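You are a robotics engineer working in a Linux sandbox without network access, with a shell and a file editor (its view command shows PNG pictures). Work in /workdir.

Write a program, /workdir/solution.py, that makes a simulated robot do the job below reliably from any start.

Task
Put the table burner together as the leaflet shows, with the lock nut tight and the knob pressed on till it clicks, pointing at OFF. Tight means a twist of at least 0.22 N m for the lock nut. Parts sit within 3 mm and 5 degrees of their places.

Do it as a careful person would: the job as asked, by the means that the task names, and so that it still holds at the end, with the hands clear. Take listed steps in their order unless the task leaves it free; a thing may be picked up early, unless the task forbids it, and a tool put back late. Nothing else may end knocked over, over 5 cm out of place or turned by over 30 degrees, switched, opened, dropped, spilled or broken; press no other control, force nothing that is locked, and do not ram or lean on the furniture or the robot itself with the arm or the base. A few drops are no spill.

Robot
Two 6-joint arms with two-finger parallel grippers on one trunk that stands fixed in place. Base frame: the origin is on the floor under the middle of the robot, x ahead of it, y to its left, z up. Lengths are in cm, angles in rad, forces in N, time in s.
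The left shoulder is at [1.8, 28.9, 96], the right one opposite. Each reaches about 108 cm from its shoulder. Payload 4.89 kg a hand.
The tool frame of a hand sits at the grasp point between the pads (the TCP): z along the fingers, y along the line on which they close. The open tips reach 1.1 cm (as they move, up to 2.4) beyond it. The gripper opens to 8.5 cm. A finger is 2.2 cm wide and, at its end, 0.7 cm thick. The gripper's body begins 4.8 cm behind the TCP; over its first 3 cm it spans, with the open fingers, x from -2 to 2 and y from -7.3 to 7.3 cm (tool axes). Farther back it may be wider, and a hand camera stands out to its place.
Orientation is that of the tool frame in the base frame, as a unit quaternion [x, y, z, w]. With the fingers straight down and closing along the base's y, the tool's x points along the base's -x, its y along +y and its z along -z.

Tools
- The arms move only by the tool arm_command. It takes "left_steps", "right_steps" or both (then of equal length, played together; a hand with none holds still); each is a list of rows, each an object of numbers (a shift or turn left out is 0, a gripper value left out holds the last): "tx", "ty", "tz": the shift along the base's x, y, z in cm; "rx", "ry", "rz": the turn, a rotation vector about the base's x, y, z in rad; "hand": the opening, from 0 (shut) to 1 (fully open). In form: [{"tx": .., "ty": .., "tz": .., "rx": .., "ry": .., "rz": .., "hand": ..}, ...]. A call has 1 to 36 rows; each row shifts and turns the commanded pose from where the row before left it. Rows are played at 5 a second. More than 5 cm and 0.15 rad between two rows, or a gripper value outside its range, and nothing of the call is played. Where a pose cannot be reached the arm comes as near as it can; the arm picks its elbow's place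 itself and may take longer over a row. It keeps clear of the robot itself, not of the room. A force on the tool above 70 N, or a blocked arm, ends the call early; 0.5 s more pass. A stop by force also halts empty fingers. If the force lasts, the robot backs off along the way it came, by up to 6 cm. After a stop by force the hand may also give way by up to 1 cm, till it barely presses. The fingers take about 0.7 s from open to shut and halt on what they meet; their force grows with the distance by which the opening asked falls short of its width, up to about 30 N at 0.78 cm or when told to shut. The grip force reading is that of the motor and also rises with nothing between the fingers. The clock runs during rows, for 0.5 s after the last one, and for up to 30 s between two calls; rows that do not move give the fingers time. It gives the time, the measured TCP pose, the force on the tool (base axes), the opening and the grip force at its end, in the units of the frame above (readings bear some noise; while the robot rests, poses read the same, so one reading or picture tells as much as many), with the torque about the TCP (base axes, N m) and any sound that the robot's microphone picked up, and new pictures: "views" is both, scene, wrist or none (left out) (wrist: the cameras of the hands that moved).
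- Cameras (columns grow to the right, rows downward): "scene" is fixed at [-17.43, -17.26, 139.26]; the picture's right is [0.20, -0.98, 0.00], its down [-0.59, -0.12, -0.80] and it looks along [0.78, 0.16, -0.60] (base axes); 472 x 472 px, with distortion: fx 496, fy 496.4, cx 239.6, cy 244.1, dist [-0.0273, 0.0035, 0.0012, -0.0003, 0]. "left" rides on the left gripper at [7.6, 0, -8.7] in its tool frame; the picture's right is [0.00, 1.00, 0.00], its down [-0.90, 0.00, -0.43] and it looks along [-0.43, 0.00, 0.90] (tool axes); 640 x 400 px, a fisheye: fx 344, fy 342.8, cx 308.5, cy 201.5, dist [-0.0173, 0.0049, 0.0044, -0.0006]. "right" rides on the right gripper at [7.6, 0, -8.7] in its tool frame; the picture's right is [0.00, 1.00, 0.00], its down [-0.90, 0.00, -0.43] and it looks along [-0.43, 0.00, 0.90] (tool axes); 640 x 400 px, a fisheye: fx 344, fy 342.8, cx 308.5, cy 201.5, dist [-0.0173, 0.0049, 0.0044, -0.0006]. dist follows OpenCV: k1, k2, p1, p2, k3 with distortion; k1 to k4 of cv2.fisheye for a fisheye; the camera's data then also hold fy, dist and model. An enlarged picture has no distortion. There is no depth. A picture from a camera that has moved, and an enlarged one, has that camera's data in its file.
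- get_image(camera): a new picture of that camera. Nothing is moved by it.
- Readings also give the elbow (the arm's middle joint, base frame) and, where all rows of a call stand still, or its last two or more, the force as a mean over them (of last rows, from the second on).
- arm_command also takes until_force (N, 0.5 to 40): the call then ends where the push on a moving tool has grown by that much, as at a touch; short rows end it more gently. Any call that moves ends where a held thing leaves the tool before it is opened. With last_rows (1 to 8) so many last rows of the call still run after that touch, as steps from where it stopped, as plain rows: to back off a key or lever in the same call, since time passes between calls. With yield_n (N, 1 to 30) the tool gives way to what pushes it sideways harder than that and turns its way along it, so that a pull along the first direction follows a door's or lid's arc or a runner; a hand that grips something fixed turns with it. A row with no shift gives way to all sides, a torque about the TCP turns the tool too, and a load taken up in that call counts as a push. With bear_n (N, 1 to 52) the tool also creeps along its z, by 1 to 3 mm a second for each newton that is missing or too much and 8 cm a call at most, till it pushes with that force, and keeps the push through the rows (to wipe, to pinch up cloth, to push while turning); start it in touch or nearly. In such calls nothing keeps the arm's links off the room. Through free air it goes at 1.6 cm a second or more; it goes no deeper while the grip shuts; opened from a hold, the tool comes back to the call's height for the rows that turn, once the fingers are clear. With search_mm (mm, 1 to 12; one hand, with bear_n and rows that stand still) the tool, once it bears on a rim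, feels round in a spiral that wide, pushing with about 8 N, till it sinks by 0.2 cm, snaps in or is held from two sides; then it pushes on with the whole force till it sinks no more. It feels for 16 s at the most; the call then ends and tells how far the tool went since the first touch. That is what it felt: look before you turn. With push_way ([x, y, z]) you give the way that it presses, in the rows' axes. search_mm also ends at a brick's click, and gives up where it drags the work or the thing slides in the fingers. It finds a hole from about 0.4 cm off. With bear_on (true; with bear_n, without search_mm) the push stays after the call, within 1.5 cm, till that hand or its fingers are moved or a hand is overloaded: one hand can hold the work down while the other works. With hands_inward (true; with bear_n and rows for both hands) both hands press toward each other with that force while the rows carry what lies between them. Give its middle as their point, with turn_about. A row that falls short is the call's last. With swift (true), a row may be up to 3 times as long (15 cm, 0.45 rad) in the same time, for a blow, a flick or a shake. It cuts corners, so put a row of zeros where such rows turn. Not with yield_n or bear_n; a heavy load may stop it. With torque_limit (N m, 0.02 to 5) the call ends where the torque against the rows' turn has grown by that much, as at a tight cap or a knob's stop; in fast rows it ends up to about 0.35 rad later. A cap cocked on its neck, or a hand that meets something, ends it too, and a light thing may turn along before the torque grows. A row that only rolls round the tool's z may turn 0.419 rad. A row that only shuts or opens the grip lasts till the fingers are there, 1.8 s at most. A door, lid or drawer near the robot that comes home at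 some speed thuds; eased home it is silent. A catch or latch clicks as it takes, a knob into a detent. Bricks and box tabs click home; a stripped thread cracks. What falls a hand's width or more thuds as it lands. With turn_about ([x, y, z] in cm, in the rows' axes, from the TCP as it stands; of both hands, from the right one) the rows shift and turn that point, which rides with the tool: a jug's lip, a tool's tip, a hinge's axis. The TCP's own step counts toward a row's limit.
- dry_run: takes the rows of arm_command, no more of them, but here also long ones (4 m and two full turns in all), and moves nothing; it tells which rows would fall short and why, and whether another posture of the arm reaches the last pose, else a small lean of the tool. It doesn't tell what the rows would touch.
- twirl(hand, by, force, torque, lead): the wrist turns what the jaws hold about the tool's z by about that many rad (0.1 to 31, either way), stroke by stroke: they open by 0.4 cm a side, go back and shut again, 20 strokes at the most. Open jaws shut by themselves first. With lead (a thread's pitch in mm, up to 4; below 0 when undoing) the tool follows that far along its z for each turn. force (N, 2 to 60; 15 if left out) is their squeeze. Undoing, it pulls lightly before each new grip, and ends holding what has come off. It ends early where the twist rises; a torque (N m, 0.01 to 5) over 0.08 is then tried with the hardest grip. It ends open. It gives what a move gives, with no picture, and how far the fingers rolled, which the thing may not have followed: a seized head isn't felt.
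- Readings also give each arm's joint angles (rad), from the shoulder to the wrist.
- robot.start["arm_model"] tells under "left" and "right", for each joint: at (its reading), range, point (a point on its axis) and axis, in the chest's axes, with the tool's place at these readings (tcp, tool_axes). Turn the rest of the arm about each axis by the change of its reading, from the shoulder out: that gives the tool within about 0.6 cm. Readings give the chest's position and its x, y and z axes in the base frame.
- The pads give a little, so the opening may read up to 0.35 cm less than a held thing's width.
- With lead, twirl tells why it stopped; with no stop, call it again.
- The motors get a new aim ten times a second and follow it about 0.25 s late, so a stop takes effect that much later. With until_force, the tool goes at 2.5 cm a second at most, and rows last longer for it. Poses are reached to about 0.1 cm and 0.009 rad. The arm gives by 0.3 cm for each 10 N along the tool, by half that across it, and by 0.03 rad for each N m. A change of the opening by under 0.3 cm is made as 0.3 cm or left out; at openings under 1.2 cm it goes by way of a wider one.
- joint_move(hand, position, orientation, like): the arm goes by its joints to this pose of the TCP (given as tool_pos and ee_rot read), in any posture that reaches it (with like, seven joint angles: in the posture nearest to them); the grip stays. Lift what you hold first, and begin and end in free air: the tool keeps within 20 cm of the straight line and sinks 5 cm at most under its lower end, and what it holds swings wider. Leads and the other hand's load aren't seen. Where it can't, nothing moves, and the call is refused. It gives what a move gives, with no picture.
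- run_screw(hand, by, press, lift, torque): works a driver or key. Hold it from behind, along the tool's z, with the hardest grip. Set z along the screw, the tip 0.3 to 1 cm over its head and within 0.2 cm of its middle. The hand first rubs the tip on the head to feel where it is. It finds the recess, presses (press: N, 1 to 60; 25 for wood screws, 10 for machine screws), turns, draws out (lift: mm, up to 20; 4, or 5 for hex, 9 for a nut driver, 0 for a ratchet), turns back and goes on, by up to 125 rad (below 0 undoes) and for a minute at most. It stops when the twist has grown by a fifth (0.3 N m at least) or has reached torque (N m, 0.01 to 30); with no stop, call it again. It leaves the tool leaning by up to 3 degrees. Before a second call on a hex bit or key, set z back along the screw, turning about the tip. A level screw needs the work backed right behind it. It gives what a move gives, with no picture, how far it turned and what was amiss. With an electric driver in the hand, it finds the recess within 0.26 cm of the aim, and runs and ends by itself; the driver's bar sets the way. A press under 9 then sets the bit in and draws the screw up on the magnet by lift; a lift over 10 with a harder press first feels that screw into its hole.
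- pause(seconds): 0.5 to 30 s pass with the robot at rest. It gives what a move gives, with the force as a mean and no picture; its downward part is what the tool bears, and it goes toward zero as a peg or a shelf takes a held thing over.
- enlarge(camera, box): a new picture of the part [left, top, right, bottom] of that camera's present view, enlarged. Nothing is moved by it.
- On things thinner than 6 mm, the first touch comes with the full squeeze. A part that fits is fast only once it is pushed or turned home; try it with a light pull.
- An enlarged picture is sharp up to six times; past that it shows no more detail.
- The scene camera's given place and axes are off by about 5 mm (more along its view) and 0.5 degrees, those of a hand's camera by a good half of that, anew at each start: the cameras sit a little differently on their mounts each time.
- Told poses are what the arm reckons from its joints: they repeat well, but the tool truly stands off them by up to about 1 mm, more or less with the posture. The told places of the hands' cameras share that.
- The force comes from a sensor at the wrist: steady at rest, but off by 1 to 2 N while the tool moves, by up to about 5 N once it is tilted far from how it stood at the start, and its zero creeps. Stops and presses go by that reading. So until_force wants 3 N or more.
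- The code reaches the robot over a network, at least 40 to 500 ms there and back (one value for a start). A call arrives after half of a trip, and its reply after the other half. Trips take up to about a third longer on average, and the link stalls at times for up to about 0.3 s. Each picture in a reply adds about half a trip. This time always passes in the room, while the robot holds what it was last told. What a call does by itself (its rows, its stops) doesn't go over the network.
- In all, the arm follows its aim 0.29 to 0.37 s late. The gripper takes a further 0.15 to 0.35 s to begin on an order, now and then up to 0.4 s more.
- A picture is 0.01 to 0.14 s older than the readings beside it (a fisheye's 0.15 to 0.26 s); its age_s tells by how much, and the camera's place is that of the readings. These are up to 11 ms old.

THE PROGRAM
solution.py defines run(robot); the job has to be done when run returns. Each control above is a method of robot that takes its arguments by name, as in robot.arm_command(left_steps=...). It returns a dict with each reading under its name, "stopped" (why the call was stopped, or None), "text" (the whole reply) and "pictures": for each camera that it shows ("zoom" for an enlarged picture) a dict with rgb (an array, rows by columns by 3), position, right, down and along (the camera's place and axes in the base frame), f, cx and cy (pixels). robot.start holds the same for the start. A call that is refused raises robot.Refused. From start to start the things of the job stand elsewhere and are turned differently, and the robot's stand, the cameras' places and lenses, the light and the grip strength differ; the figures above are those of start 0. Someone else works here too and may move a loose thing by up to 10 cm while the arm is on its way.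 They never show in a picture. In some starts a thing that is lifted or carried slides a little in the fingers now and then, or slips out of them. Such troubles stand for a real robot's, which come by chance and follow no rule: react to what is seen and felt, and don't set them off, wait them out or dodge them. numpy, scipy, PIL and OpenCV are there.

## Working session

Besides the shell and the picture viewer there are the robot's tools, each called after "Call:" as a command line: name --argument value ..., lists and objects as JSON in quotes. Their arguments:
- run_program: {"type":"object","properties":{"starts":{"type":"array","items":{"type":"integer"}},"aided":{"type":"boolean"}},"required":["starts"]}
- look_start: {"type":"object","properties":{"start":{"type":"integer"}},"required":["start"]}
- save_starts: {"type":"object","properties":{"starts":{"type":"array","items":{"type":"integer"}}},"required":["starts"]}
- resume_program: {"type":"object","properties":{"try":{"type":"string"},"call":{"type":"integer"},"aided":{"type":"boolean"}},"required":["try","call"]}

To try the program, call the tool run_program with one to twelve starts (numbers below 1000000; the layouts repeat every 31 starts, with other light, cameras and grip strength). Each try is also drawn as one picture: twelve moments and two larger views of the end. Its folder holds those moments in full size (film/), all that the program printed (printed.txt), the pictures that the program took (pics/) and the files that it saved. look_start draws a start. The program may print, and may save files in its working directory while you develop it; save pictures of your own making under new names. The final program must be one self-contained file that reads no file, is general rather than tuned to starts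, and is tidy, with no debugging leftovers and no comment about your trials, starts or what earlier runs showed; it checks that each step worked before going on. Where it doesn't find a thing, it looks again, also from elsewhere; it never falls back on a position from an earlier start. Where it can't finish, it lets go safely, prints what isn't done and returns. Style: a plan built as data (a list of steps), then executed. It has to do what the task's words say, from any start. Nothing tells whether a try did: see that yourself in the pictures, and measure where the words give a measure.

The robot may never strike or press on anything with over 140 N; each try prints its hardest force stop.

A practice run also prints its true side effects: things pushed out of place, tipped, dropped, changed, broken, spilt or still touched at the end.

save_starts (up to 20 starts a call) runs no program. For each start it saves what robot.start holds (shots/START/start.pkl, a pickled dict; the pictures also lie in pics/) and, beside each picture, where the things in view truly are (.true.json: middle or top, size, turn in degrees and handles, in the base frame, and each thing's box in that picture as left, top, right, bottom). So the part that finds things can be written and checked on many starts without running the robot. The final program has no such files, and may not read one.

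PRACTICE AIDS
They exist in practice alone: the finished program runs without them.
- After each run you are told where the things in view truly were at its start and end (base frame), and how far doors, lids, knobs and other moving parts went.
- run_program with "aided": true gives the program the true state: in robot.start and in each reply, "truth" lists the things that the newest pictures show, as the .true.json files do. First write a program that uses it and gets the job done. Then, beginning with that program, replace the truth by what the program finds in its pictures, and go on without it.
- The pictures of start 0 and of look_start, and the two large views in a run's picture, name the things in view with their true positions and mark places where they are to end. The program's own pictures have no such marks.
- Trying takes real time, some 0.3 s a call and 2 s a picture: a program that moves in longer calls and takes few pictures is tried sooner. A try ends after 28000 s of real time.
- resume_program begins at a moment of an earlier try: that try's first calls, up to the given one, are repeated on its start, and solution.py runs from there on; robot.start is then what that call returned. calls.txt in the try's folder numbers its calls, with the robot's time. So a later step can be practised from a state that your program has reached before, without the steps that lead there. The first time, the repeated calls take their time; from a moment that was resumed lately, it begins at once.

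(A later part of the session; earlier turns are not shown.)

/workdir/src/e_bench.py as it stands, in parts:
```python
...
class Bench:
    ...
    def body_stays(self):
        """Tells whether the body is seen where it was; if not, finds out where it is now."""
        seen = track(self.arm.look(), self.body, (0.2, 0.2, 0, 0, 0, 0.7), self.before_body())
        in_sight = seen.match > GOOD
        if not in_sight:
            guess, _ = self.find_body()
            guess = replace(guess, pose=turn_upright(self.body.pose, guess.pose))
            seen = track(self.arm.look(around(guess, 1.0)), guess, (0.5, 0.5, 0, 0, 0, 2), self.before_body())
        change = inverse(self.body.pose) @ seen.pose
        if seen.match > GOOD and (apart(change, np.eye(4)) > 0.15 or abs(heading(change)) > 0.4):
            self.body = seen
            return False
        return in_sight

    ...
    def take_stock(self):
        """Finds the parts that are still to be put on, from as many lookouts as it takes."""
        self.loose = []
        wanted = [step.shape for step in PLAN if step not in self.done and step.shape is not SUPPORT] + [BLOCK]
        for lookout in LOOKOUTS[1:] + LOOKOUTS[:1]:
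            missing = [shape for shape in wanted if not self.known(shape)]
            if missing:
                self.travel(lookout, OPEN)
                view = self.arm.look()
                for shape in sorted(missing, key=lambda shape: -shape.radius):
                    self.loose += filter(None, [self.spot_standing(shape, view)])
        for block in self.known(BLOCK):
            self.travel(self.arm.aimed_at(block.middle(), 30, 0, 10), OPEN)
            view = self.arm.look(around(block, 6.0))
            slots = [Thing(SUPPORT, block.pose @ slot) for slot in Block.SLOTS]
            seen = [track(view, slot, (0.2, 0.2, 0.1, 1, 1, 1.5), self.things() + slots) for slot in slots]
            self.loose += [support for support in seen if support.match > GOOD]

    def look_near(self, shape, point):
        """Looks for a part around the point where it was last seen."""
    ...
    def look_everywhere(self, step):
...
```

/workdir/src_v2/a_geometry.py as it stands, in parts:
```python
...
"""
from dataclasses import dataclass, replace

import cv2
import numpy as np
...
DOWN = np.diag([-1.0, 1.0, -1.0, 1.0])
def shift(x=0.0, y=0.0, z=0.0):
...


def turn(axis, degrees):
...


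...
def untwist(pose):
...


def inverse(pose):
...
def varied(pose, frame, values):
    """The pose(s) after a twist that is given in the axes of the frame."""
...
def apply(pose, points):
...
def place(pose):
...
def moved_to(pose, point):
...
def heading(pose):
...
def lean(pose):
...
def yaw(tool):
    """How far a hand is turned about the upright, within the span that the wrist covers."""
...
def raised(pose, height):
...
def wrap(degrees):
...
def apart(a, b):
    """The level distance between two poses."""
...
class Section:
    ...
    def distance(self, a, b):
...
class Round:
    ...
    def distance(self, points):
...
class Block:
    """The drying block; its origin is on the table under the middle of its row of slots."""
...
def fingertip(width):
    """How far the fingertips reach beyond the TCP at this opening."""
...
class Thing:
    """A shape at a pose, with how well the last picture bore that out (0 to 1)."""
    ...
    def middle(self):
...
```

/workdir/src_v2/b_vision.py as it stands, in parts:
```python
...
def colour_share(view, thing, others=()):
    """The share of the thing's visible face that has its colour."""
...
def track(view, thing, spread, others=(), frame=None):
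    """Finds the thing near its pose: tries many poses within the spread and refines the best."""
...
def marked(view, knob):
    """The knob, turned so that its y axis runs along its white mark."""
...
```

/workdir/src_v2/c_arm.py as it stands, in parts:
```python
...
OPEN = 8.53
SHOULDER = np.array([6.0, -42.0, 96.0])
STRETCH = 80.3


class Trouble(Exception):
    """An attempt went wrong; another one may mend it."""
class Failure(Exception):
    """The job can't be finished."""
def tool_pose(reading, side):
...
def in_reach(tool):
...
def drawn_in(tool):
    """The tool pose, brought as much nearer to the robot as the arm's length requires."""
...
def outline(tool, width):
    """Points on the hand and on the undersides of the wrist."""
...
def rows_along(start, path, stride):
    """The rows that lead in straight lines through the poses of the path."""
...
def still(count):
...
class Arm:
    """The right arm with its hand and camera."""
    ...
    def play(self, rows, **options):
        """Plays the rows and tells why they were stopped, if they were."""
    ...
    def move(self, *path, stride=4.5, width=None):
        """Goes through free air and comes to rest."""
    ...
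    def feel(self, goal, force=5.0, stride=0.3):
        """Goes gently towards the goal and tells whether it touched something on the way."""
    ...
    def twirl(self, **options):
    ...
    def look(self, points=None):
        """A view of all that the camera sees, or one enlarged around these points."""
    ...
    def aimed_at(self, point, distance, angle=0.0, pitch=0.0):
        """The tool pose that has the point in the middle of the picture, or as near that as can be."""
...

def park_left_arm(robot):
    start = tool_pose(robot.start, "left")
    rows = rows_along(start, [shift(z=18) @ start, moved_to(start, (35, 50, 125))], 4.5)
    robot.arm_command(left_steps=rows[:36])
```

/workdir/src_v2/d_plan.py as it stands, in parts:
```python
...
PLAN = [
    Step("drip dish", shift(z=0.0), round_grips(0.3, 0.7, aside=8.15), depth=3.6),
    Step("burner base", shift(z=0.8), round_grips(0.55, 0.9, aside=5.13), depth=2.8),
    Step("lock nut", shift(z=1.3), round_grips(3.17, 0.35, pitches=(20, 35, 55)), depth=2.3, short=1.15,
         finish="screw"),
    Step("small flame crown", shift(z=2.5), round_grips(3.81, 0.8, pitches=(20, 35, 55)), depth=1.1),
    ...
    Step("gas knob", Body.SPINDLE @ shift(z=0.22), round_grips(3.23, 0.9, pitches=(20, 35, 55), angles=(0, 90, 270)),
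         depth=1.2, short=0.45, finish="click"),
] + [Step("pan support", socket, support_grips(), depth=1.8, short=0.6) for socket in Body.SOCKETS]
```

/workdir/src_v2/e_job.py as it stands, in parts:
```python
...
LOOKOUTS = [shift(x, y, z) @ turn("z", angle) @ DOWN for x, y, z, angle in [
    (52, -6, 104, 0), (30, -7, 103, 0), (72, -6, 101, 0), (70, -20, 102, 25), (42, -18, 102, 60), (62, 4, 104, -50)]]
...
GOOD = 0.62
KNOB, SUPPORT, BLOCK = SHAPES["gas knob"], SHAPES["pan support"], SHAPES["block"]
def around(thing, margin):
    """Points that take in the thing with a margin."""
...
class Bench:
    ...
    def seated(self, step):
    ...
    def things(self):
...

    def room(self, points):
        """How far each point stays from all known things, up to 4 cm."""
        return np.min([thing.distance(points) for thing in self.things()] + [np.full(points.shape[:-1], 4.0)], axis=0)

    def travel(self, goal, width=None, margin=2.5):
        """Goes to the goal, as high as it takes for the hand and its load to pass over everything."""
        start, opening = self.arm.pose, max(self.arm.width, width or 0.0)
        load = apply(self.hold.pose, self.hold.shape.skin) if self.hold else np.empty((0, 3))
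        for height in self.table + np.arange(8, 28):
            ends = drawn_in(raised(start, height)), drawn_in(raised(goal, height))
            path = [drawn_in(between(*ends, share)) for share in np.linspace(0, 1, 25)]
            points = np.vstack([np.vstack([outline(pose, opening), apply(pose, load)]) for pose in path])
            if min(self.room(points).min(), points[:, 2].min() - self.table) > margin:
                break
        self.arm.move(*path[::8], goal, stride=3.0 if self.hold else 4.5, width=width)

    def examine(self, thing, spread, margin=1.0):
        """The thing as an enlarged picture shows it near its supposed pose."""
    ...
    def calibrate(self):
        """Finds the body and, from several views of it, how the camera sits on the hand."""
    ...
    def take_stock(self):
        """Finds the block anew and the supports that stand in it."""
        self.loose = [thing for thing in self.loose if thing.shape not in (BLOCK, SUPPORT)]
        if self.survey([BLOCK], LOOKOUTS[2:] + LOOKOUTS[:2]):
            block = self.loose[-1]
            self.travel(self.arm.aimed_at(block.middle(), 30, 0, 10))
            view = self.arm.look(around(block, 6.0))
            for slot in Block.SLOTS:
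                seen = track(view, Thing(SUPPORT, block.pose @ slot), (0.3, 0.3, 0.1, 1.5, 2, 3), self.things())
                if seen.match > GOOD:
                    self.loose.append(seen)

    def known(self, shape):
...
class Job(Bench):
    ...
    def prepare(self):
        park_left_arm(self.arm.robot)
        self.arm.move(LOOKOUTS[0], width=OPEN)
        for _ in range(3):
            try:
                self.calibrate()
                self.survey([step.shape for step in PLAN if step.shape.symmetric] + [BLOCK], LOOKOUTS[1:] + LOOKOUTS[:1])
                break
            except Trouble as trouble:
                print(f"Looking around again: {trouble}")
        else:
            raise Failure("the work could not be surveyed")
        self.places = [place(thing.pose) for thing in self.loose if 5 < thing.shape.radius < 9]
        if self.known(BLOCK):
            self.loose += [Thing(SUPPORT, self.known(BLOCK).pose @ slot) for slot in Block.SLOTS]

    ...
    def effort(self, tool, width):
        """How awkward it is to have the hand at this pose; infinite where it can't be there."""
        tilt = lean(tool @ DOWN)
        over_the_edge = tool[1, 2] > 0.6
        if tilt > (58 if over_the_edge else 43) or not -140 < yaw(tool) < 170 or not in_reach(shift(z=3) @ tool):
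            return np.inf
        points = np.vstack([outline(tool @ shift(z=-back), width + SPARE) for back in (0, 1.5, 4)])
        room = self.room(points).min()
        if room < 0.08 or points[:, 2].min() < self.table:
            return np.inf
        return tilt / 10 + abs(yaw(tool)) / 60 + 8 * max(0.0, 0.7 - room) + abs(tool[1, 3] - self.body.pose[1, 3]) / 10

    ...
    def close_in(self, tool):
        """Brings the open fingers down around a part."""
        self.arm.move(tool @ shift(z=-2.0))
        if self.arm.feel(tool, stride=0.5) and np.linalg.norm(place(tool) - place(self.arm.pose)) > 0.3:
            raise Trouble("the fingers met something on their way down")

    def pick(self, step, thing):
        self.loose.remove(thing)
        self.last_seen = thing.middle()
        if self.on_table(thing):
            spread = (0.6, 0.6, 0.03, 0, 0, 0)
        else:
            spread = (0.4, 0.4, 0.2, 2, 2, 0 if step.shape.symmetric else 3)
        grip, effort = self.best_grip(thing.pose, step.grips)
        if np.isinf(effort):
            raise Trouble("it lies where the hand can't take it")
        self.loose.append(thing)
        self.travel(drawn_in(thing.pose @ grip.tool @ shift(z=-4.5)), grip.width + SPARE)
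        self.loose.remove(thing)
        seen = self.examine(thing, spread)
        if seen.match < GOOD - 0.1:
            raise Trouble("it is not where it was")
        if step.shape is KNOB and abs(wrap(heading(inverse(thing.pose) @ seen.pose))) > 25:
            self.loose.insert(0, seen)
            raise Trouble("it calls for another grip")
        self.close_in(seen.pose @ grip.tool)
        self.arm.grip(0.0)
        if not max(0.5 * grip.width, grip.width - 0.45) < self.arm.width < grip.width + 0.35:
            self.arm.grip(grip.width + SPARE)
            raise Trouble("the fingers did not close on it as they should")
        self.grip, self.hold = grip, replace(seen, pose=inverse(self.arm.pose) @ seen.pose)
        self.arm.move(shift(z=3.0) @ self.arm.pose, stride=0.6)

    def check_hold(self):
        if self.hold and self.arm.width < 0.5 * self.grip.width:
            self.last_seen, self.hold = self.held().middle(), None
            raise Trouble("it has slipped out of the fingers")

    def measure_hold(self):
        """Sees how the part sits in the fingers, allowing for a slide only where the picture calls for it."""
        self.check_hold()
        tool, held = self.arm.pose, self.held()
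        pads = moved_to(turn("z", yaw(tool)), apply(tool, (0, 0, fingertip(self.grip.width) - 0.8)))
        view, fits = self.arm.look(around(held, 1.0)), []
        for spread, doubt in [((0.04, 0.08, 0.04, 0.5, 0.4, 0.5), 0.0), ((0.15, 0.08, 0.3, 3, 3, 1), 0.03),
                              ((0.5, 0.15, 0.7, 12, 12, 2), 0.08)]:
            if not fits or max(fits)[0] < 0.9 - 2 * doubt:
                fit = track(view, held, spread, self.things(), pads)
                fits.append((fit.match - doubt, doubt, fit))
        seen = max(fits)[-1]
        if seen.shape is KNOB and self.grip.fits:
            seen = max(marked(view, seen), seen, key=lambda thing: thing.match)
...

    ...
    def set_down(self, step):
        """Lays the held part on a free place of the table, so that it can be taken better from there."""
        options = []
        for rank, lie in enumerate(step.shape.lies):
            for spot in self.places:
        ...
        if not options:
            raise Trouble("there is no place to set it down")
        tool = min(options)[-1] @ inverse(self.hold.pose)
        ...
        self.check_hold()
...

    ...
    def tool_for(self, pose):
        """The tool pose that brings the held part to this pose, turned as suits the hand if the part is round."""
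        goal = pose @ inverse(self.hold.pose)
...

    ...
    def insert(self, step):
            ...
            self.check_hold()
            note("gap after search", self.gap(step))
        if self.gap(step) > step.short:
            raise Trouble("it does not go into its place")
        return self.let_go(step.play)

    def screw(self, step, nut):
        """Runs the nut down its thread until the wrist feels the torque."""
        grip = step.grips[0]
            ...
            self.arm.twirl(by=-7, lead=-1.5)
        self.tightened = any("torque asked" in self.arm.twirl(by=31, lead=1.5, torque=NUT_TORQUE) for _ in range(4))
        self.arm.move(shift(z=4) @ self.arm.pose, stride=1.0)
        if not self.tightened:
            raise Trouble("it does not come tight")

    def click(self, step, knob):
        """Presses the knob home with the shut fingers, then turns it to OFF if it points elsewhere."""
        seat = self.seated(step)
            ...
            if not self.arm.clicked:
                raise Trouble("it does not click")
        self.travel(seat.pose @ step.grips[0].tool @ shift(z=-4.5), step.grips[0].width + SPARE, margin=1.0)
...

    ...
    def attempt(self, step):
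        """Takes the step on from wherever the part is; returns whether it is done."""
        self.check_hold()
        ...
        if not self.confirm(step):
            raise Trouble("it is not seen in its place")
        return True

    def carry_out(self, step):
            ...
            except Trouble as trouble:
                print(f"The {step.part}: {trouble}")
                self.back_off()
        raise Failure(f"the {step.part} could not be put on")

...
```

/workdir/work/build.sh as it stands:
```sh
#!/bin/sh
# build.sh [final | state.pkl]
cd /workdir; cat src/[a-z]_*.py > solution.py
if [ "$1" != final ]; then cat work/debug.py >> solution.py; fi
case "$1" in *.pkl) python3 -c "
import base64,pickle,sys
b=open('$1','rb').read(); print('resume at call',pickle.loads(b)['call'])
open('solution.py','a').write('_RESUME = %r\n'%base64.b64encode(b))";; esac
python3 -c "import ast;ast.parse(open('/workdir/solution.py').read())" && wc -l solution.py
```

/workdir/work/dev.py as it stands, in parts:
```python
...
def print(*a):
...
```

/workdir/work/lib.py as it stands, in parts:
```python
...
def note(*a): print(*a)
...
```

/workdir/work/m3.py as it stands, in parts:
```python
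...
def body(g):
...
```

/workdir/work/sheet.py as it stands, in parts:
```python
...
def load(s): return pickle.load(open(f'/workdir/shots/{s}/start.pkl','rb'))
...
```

```bash
cd /workdir && python3 - <<'E'
p='src/e_bench.py'; s=open(p).read()
s=s.replace('''            guess = replace(guess, pose=turn_upright(self.body.pose, guess.pose))
''','''            turned = turn("z", heading(guess.pose) - heading(self.body.pose)) @ self.body.pose
            guess = replace(guess, pose=moved_to(turned, place(guess.pose)))
''')
s=s.replace('''            slots = [Thing(SUPPORT, block.pose @ slot) for slot in Block.SLOTS]
            seen = [track(view, slot, (0.2, 0.2, 0.1, 1, 1, 1.5), self.things() + slots) for slot in slots]
            self.loose += [support for support in seen if support.match > GOOD]
''','''            for slot in Block.SLOTS:
                seen = track(view, Thing(SUPPORT, block.pose @ slot), (0.2, 0.2, 0.1, 1, 1, 1.5), [block])
                if seen.match > 0.5 and colour_share(view, seen, [block]) > 0.6:
                    self.loose.append(seen)
''')
open(p,'w').write(s)
E
rm src/e_job.py; cat > src/f_job.py <<'E'
# ---------------------------------------------------------------------------------------------
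# Doing it
# ---------------------------------------------------------------------------------------------

ATTEMPTS = 10
SPARE = 1.4
NUT_TORQUE = 0.33
KNOB_PUSH = 24.0


class Job(Bench):
    def __init__(self, robot):
        super().__init__(Arm(robot))
        self.places = []
        self.grip = None
        self.last_seen = None
        self.shunned = []
        self.tightened = False

    def prepare(self):
        park_left_arm(self.arm.robot)
        for _ in range(3):
            try:
                self.arm.move(LOOKOUTS[0], width=OPEN)
                self.calibrate()
                self.take_stock()
                self.places = [place(thing.pose) for thing in self.loose if thing.shape.symmetric
                               and thing.shape.radius > 5]
                return
            except Trouble as trouble:
                print(f"Looking around: {trouble}")
                self.back_off()
        raise Failure("the work could not be surveyed")

    # --- taking a part ---

    def effort(self, tool, width):
        """How awkward it is to have the hand at this pose; infinite where it can't be there."""
        tilt, beyond_the_edge = lean(tool @ DOWN), tool[1, 2] > 0.6
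        if tilt > (58 if beyond_the_edge else 43) or not -140 < yaw(tool) < 170 or not in_reach(shift(z=3) @ tool):
            return np.inf
        points = np.vstack([outline(tool @ shift(z=-back), width + SPARE) for back in (0, 1.5, 4)])
        room = self.room(points).min()
        if room < 0.08 or points[:, 2].min() < self.table:
            return np.inf
        astray = abs(tool[1, 3] - self.body.pose[1, 3])
        tried = sum(abs(wrap(yaw(tool) - angle)) < 25 for angle in self.shunned)
        return tilt / 10 + abs(yaw(tool)) / 60 + 8 * max(0.0, 0.7 - room) + astray / 10 + 3 * tried

    def best_grip(self, pose, grips):
        efforts = [self.effort(pose @ grip.tool, grip.width) + 10 * (not grip.fits) for grip in grips]
        return grips[int(np.argmin(efforts))], min(efforts)

    def close_in(self, tool):
        """Brings the open fingers down around a part."""
        self.arm.move(tool @ shift(z=-2.0))
        if self.arm.feel(tool, stride=0.5) and np.linalg.norm(place(tool) - place(self.arm.pose)) > 0.3:
            self.shunned.append(yaw(tool))
            raise Trouble("the fingers met something on their way down")

    def pick(self, step, thing):
        if lean(thing.pose) < 0.5 and abs(thing.pose[2, 3] - self.table) < 0.3:
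            spread = (0.6, 0.6, 0.03, 0, 0, 0)
        else:
            spread = (0.4, 0.4, 0.2, 2, 2, 0 if step.shape.symmetric else 3)
        for _ in range(3):
            grip, effort = self.best_grip(thing.pose, step.grips)
            if np.isinf(effort):
                raise Trouble("it lies where the hand can't take it")
            self.travel(drawn_in(thing.pose @ grip.tool @ shift(z=-4.5)), grip.width + SPARE, over=[thing])
            before, thing = thing, self.examine(thing, spread)
            if thing.match < GOOD - 0.1:
                raise Trouble("it is not where it was")
            if np.abs(untwist(inverse(before.pose) @ thing.pose) / (1, 1, 1, 15, 15, 15)).max() < 1:
                break
        self.close_in(thing.pose @ grip.tool)
        self.arm.grip(0.0)
        if not max(0.5 * grip.width, grip.width - 0.45) < self.arm.width < grip.width + 0.35:
            self.arm.grip(grip.width + SPARE)
            self.shunned.append(yaw(self.arm.pose))
            raise Trouble("the fingers did not close on it as they should")
        self.grip, self.hold = grip, replace(thing, pose=inverse(self.arm.pose) @ thing.pose)
        self.shunned = []
        self.arm.move(shift(z=3.0) @ self.arm.pose, stride=0.6)

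    def lost_hold(self):
        if self.hold and self.arm.width < 0.5 * self.grip.width:
            self.last_seen, self.hold = self.held().middle(), None
        return not self.hold

    def check_hold(self):
        if self.lost_hold():
            raise Trouble("it has slipped out of the fingers")

    def measure_hold(self):
        """Sees how the part sits in the fingers, allowing for a slide only where the picture calls for it."""
        self.check_hold()
        tool, held = self.arm.pose, self.held()
        pads = moved_to(turn("z", yaw(tool)), apply(tool, (0, 0, fingertip(self.grip.width) - 0.8)))
        view, best, merit = self.arm.look(around(held, 1.0)), held, 0.0
        for spread, doubt in [((0.04, 0.08, 0.04, 0.5, 0.4, 0.5), 0.0), ((0.15, 0.08, 0.3, 3, 3, 1), 0.03),
                              ((0.5, 0.15, 0.7, 12, 12, 2), 0.08)]:
            if merit < 0.9 - 2 * doubt:
                fit = track(view, held, spread, self.things(), pads)
                if fit.match - doubt > merit:
                    best, merit = fit, fit.match - doubt
        if held.shape is KNOB and self.grip.fits:
            best = max(marked(view, best), best, key=lambda thing: thing.match)
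        self.hold = Thing(held.shape, inverse(tool) @ (best if merit > 0.45 else held).pose, merit)

    def let_go(self, play):
        self.arm.grip(self.grip.width + play)
        thing, self.hold = self.held(), None
        self.last_seen = thing.middle()
        self.arm.move(drawn_in(self.arm.pose @ shift(z=-4)), stride=1.0)
        return thing

    def set_down(self, step):
        """Lays the held part on a free place of the table, so that it can be taken better from there."""
        shape, options = step.shape, []
        for (rank, lie), spot, angle in product(enumerate(shape.lies), self.places, range(0, 360, 20)):
            pose = turn("z", angle) @ lie @ shift(*-shape.middle)
            pose = shift(*spot[:2], self.table - apply(pose, shape.skin)[:, 2].min()) @ pose
            effort = self.effort(pose @ inverse(self.hold.pose), self.grip.width)
            if np.isfinite(effort) and self.room(apply(pose, shape.skin)).min() > 1.0:
                if shape is SUPPORT:
                    effort += min(30, self.best_grip(pose, [grip for grip in step.grips if grip.fits])[1])
                options.append((effort + 20 * rank * shape.symmetric, pose))
        if not options:
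            raise Trouble("there is no place to set it down")
        tool = min(options, key=lambda option: option[0])[1] @ inverse(self.hold.pose)
        self.travel(drawn_in(shift(z=3.0) @ tool))
        self.check_hold()
        self.arm.feel(shift(z=-1.0) @ tool, force=4.0)
        self.check_hold()
        self.let_go(SPARE)

    # --- putting it on ---

    def tool_for(self, pose):
        """The tool pose that brings the held part to this pose, turned as suits the hand if the part is round."""
        goal = pose @ inverse(self.hold.pose)
        if self.hold.shape.symmetric and self.hold.shape is not KNOB:
            goal = pose @ turn("z", -yaw(goal)) @ inverse(self.hold.pose)
        return goal

    def over_seat(self, step, height):
        """The tool pose that has the held part this high over its seat."""
        seat = self.seated(step).pose
        if step.play < 0.5:
            outward = place(self.tool_for(seat))[:2] - place(seat)[:2]
            seat = shift(*0.06 * outward / np.linalg.norm(outward)) @ seat
        return self.tool_for(shift(z=height) @ seat)

    def gap(self, step):
        return self.held().pose[2, 3] - self.seated(step).pose[2, 3]

    def insert(self, step):
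        sway = apart(self.held().pose, self.arm.pose) / 5 * step.shape.symmetric
        hover = max(step.depth, 3.3 * (step.play < 0.5)) + 2.0 + sway
        for _ in range(3):
            self.travel(self.over_seat(step, hover), margin=1.5 + sway)
            self.check_hold()
            if self.body_stays():
                break
        self.travel(self.over_seat(step, hover), margin=1.5 + sway)
        self.measure_hold()
        if self.arm.feel(self.over_seat(step, step.depth + 0.8), stride=0.5):
            raise Trouble("it met something on its way down")
        self.arm.play(still(2))
        self.measure_hold()
        if not self.arm.feel(self.over_seat(step, step.depth + 0.3)):
            self.arm.feel(self.over_seat(step, -0.3))
        self.check_hold()
        note("gap", self.gap(step))
        if step.short < self.gap(step) < step.depth + 0.4:
            self.arm.play(still(2), bear_n=10, search_mm=4, push_way=[0, 0, -1])
            self.check_hold()
            note("gap after search", self.gap(step))
        if self.gap(step) > step.short:
            raise Trouble("it does not go into its place")
        return self.let_go(step.play)

    def screw(self, step, nut):
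        """Runs the nut down its thread until the wrist feels the torque."""
        grip = step.grips[0]
        tool = shift(*self.seated(step).pose[:2, 3], nut.pose[2, 3]) @ grip.tool
        self.travel(tool @ shift(z=-4), grip.width + SPARE, margin=1.0)
        self.close_in(tool)
        if self.tightened:
            self.arm.twirl(by=-7, lead=-1.5)
        self.tightened = any("torque asked" in self.arm.twirl(by=31, lead=1.5, torque=NUT_TORQUE) for _ in range(5))
        self.arm.move(shift(z=4) @ self.arm.pose, stride=1.0)
        if not self.tightened:
            raise Trouble("it does not come tight")

    def click(self, step, _knob):
        """Presses the knob home with the shut fingers, then turns it to OFF if it points elsewhere."""
        seat, grip = self.seated(step), step.grips[0]
        if not self.arm.clicked:
            top = seat.pose @ shift(z=KNOB.height + fingertip(0.0)) @ DOWN
            self.travel(top @ shift(z=-3.0), 0.0, margin=0.5)
            self.arm.move(top @ shift(z=-0.9))
            self.arm.feel(top @ shift(z=1.6), force=KNOB_PUSH, stride=0.15)
            self.arm.move(top @ shift(z=-3.0), stride=1.0)
            if not self.arm.clicked:
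                raise Trouble("it does not click")
        self.travel(seat.pose @ grip.tool @ shift(z=-4.5), grip.width + SPARE, margin=1.0)
        knob = self.examine(seat, (0.15, 0.15, 0.15, 1, 1, 0))
        error = heading(inverse(seat.pose) @ knob.pose)
        if knob.match > GOOD and abs(error) > 2.5:
            start = error - 90 * round(error / 180)
            self.arm.move(seat.pose @ turn("z", start) @ grip.tool @ shift(z=-4.5))
            self.close_in(seat.pose @ turn("z", start) @ grip.tool)
            self.arm.grip(0.0)
            goal = varied(self.arm.pose, seat.pose, (0, 0, 0, 0, 0, -error))
            self.arm.play(rows_along(self.arm.pose, [goal], 1.0) + still(2), torque_limit=0.4)
            self.arm.grip(grip.width + SPARE)
            self.arm.move(shift(z=4) @ self.arm.pose, stride=1.0)

    # --- checking it ---

    def offset(self, step, thing):
        """How far the thing is off its seat, as shares of what is allowed: level, in height, in tilt and in turn."""
        gap = inverse(self.seated(step).pose) @ thing.pose
        spin = 0.0 if step.shape.symmetric and step.shape is not KNOB else abs(heading(gap)) / 4.0
        tilt = lean(gap) / (2.0 if step.shape.symmetric and step.shape.radius > 5 else 4.8)
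        return apart(gap, np.eye(4)) / 0.27, max(gap[2, 3], -0.5 * gap[2, 3]) / 0.27, tilt, spin

    def in_place(self, step, thing):
        return thing.match > GOOD and max(self.offset(step, thing)) < 1

    def inspect(self, step):
        """The part as it is seen at its seat: from one side or, if it seems amiss from there, from another."""
        seat, sightings = self.seated(step), []
        if step.shape.symmetric:
            guess, spread, angles = seat, (0.2, 0.2, 0.3, 2, 2, 0), (0, 60)
        else:
            guess, spread = replace(seat, pose=seat.pose @ turn("y", 2.5)), (0.1, 0.1, 0.3, 1.5, 1.5, 2)
            angles = heading(seat.pose) - np.sign(heading(seat.pose)) * np.array([0, 30])
        for angle in angles:
            self.travel(self.arm.aimed_at(seat.middle(), 24, angle, 12 * (not step.shape.symmetric)), OPEN, margin=1.0)
            sightings.append(self.examine(guess, spread))
            note("confirm", step.part, untwist(inverse(seat.pose) @ sightings[-1].pose), sightings[-1].match)
            if self.in_place(step, sightings[-1]):
                return sightings[-1]
        return max(sightings, key=lambda thing: thing.match)

    # --- the steps as a whole ---

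    def locate(self, step):
        """Where the step's part is now."""
        thing = None
        if self.last_seen is not None:
            if np.linalg.norm((self.last_seen - self.seated(step).middle())[:2]) < 2.0:
                thing = self.inspect(step)
            if thing is None or thing.match < GOOD:
                thing = self.look_near(step.shape, self.last_seen)
        elif not self.doubtful and self.known(step.shape):
            thing = self.known(step.shape)[0]
        thing = thing or self.look_everywhere(step)
        self.loose = [other for other in self.loose if other is not thing]
        return thing

    def attempt(self, step):
        """Takes the step on from wherever the part is; returns whether it is done."""
        if self.lost_hold():
            thing = self.locate(step)
            level, _, tilt, _ = self.offset(step, thing)
            sits = level < 1.5 and tilt < 1.5 and thing.pose[2, 3] - self.seated(step).pose[2, 3] < step.short + 0.2
            if not (sits if step.finish else self.in_place(step, thing)):
                self.pick(step, thing)
        if self.hold:
            self.measure_hold()
            if not self.grip.fits or self.hold.match < 0.45:
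                self.set_down(step)
                return False
            thing = self.insert(step)
        if step.finish:
            getattr(self, step.finish)(step, thing)
        if not self.in_place(step, self.inspect(step)):
            raise Trouble("it is not seen in its place")
        return True

    def carry_out(self, step):
        self.last_seen, self.shunned, self.doubtful, self.arm.clicked = None, [], False, False
        for _ in range(ATTEMPTS):
            try:
                if self.attempt(step):
                    self.done.append(step)
                    return
            except Trouble as trouble:
                print(f"The {step.part}: {trouble}")
                self.doubtful = True
                self.back_off()
        raise Failure(f"the {step.part} could not be put on")

    def back_off(self):
        way = self.arm.pose @ shift(z=-3) if self.lost_hold() else shift(z=3) @ self.arm.pose
        self.arm.play(rows_along(self.arm.pose, [drawn_in(way)], 1.0) + still(1))

    def wind_up(self):
        """Puts down what the hand may still hold and takes the hand away from the work."""
        for _ in range(3):
            try:
                if not self.lost_hold():
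                    self.set_down(PLAN[len(self.done)])
                self.travel(LOOKOUTS[0], OPEN)
                return
            except Trouble as trouble:
                print(f"Clearing the hand: {trouble}")
                self.back_off()


def run(robot):
    job = Job(robot)
    try:
        job.prepare()
        for step in PLAN[len(job.done):]:
            job.carry_out(step)
    except Failure as failure:
        print(f"Stopped, as {failure}. Not done: {', '.join(step.part for step in PLAN if step not in job.done)}.")
    job.wind_up()
E
python3 - <<'E'
p='/workdir/src/e_bench.py'; s=open(p).read()
s=s.replace('''    def room(self, points):
        """How far each point stays from all known things, up to 4 cm."""
        return np.min([thing.distance(points) for thing in self.things()] + [np.full(points.shape[:-1], 4.0)], axis=0)

    def travel(self, goal, width=None, margin=2.5):''','''    def room(self, points, extra=()):
        """How far each point stays from all known things and the extra ones, up to 4 cm."""
        distances = [thing.distance(points) for thing in [*self.things(), *extra]]
        return np.min(distances + [np.full(points.shape[:-1], 4.0)], axis=0)

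    def travel(self, goal, width=None, margin=2.5, over=()):''')
s=s.replace("min(self.room(points).min(), points","min(self.room(points, over).min(), points")
open(p,'w').write(s)
p='/workdir/src/a_geometry.py'; s=open(p).read()
s=s.replace("from dataclasses import dataclass, replace\n","from dataclasses import dataclass, replace\nfrom itertools import product\n")
open(p,'w').write(s)
p='/workdir/src/d_plan.py'; s=open(p).read()
s=s.replace("depth=1.2, short=0.45","depth=1.2, short=0.6")
open(p,'w').write(s)
p='/workdir/src/f_job.py'; s=open(p).read()
s=s.replace("        self.shunned = []\n        self.tightened = False\n","        self.shunned = []\n        self.doubtful = False\n        self.tightened = False\n")
open(p,'w').write(s)
E
cat src/c_arm.py | grep -n "Refused"; work/build.sh
```

```text
1451 solution.py
```

```bash
cd /workdir && python3 - <<'E'
p='/workdir/src/f_job.py'; s=open(p).read()
s=s.replace('''        for _ in range(3):
            self.travel(self.over_seat(step, hover), margin=1.5 + sway)
            self.check_hold()
            if self.body_stays():
                break
        self.travel(self.over_seat(step, hover), margin=1.5 + sway)
''','''        for last in (False, False, True):
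            self.travel(self.over_seat(step, hover), margin=1.5 + sway)
            self.check_hold()
            if last or self.body_stays():
                break
''')
s=s.replace("except Trouble as trouble:","except self.troubles as trouble:")
s=s.replace("        self.places = []\n        self.grip","        self.troubles = (Trouble, robot.Refused)\n        self.places = []\n        self.grip")
s=s.replace('''        park_left_arm(self.arm.robot)
        for _ in range(3):
            try:
''','''        for _ in range(3):
            try:
                self.arm.park_other()
''')
s=s.replace("KNOB_PUSH = 24.0","KNOB_PUSH = 26.0")
open(p,'w').write(s)
p='/workdir/src/c_arm.py'; s=open(p).read()
i=s.index("\n\ndef park_left_arm")
s=s[:i]+'''
    def park_other(self):
        """Takes the left hand up and out of the way."""
        start = tool_pose(self.reading, "left")
        rows = rows_along(start, [raised(start, PARKED[2] - 5), moved_to(start, PARKED)], 4.5)
        self.reading = self.robot.arm_command(left_steps=rows[:36])
        if self.reading["stopped"]:
            raise Trouble(f"the left arm was {self.reading['stopped']}")


'''
s=s.replace("STRETCH = 80.3\n","STRETCH = 80.3\nPARKED = (35.0, 50.0, 125.0)\n")
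open(p,'w').write(s)
E
python3 - <<'E'
import pickle
for s in range(31):
    d=pickle.load(open(f'/workdir/shots/{s}/start.pkl','rb')); print(s,d['left_tool_pos'],d['right_tool_pos'])
E
work/build.sh
```

```text
0 [54.71, 12.27, 100.67] [63.94, -42.34, 105.22]
1 [54.89, 11.41, 104.17] [65.27, -28.2, 104.15]
2 [53.0, 18.35, 104.17] [68.46, -41.9, 106.13]
3 [53.8, 15.82, 107.37] [65.31, -28.21, 106.78]
4 [53.43, 16.87, 101.41] [54.73, -35.03, 103.56]
5 [64.34, 18.81, 102.86] [64.0, -41.86, 109.91]
6 [58.31, 17.72, 109.82] [69.2, -34.08, 101.32]
7 [54.16, 14.47, 110.09] [61.65, -38.0, 103.56]
8 [65.17, 24.89, 107.67] [49.7, -33.63, 109.12]
9 [58.15, 14.85, 108.39] [58.57, -38.85, 101.82]
10 [54.39, 13.83, 104.87] [64.19, -40.62, 104.15]
11 [54.57, 12.7, 101.01] [60.78, -32.7, 105.2]
12 [53.6, 16.22, 101.77] [65.28, -28.19, 101.83]
13 [64.2, 18.61, 108.31] [67.03, -32.19, 104.39]
14 [55.05, 10.65, 110.28] [52.3, -30.53, 103.67]
15 [53.7, 16.17, 107.39] [60.64, -41.9, 111.24]
16 [53.84, 15.6, 109.35] [54.35, -32.04, 105.4]
17 [55.34, 9.1, 105.02] [64.83, -44.59, 103.88]
18 [55.19, 9.64, 109.15] [54.5, -27.75, 100.48]
19 [54.95, 11.23, 105.5] [65.26, -28.2, 105.46]
20 [67.47, 20.72, 103.07] [52.34, -33.23, 102.7]
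21 [53.36, 17.18, 103.29] [64.25, -35.35, 101.82]
22 [59.77, 13.63, 107.07] [54.0, -38.43, 106.52]
23 [51.61, 21.83, 110.21] [64.89, -31.79, 106.23]
24 [54.75, 11.99, 106.03] [58.02, -31.5, 100.64]
25 [54.92, 11.33, 103.39] [56.72, -41.63, 102.46]
26 [53.85, 15.41, 110.94] [57.43, -28.26, 101.89]
27 [53.96, 15.07, 109.61] [50.96, -23.42, 107.27]
28 [53.77, 15.91, 109.8] [61.57, -30.57, 105.49]
29 [54.45, 13.28, 100.76] [65.29, -28.22, 100.7]
30 [53.11, 17.95, 105.59] [65.02, -32.79, 105.15]
1454 solution.py
```

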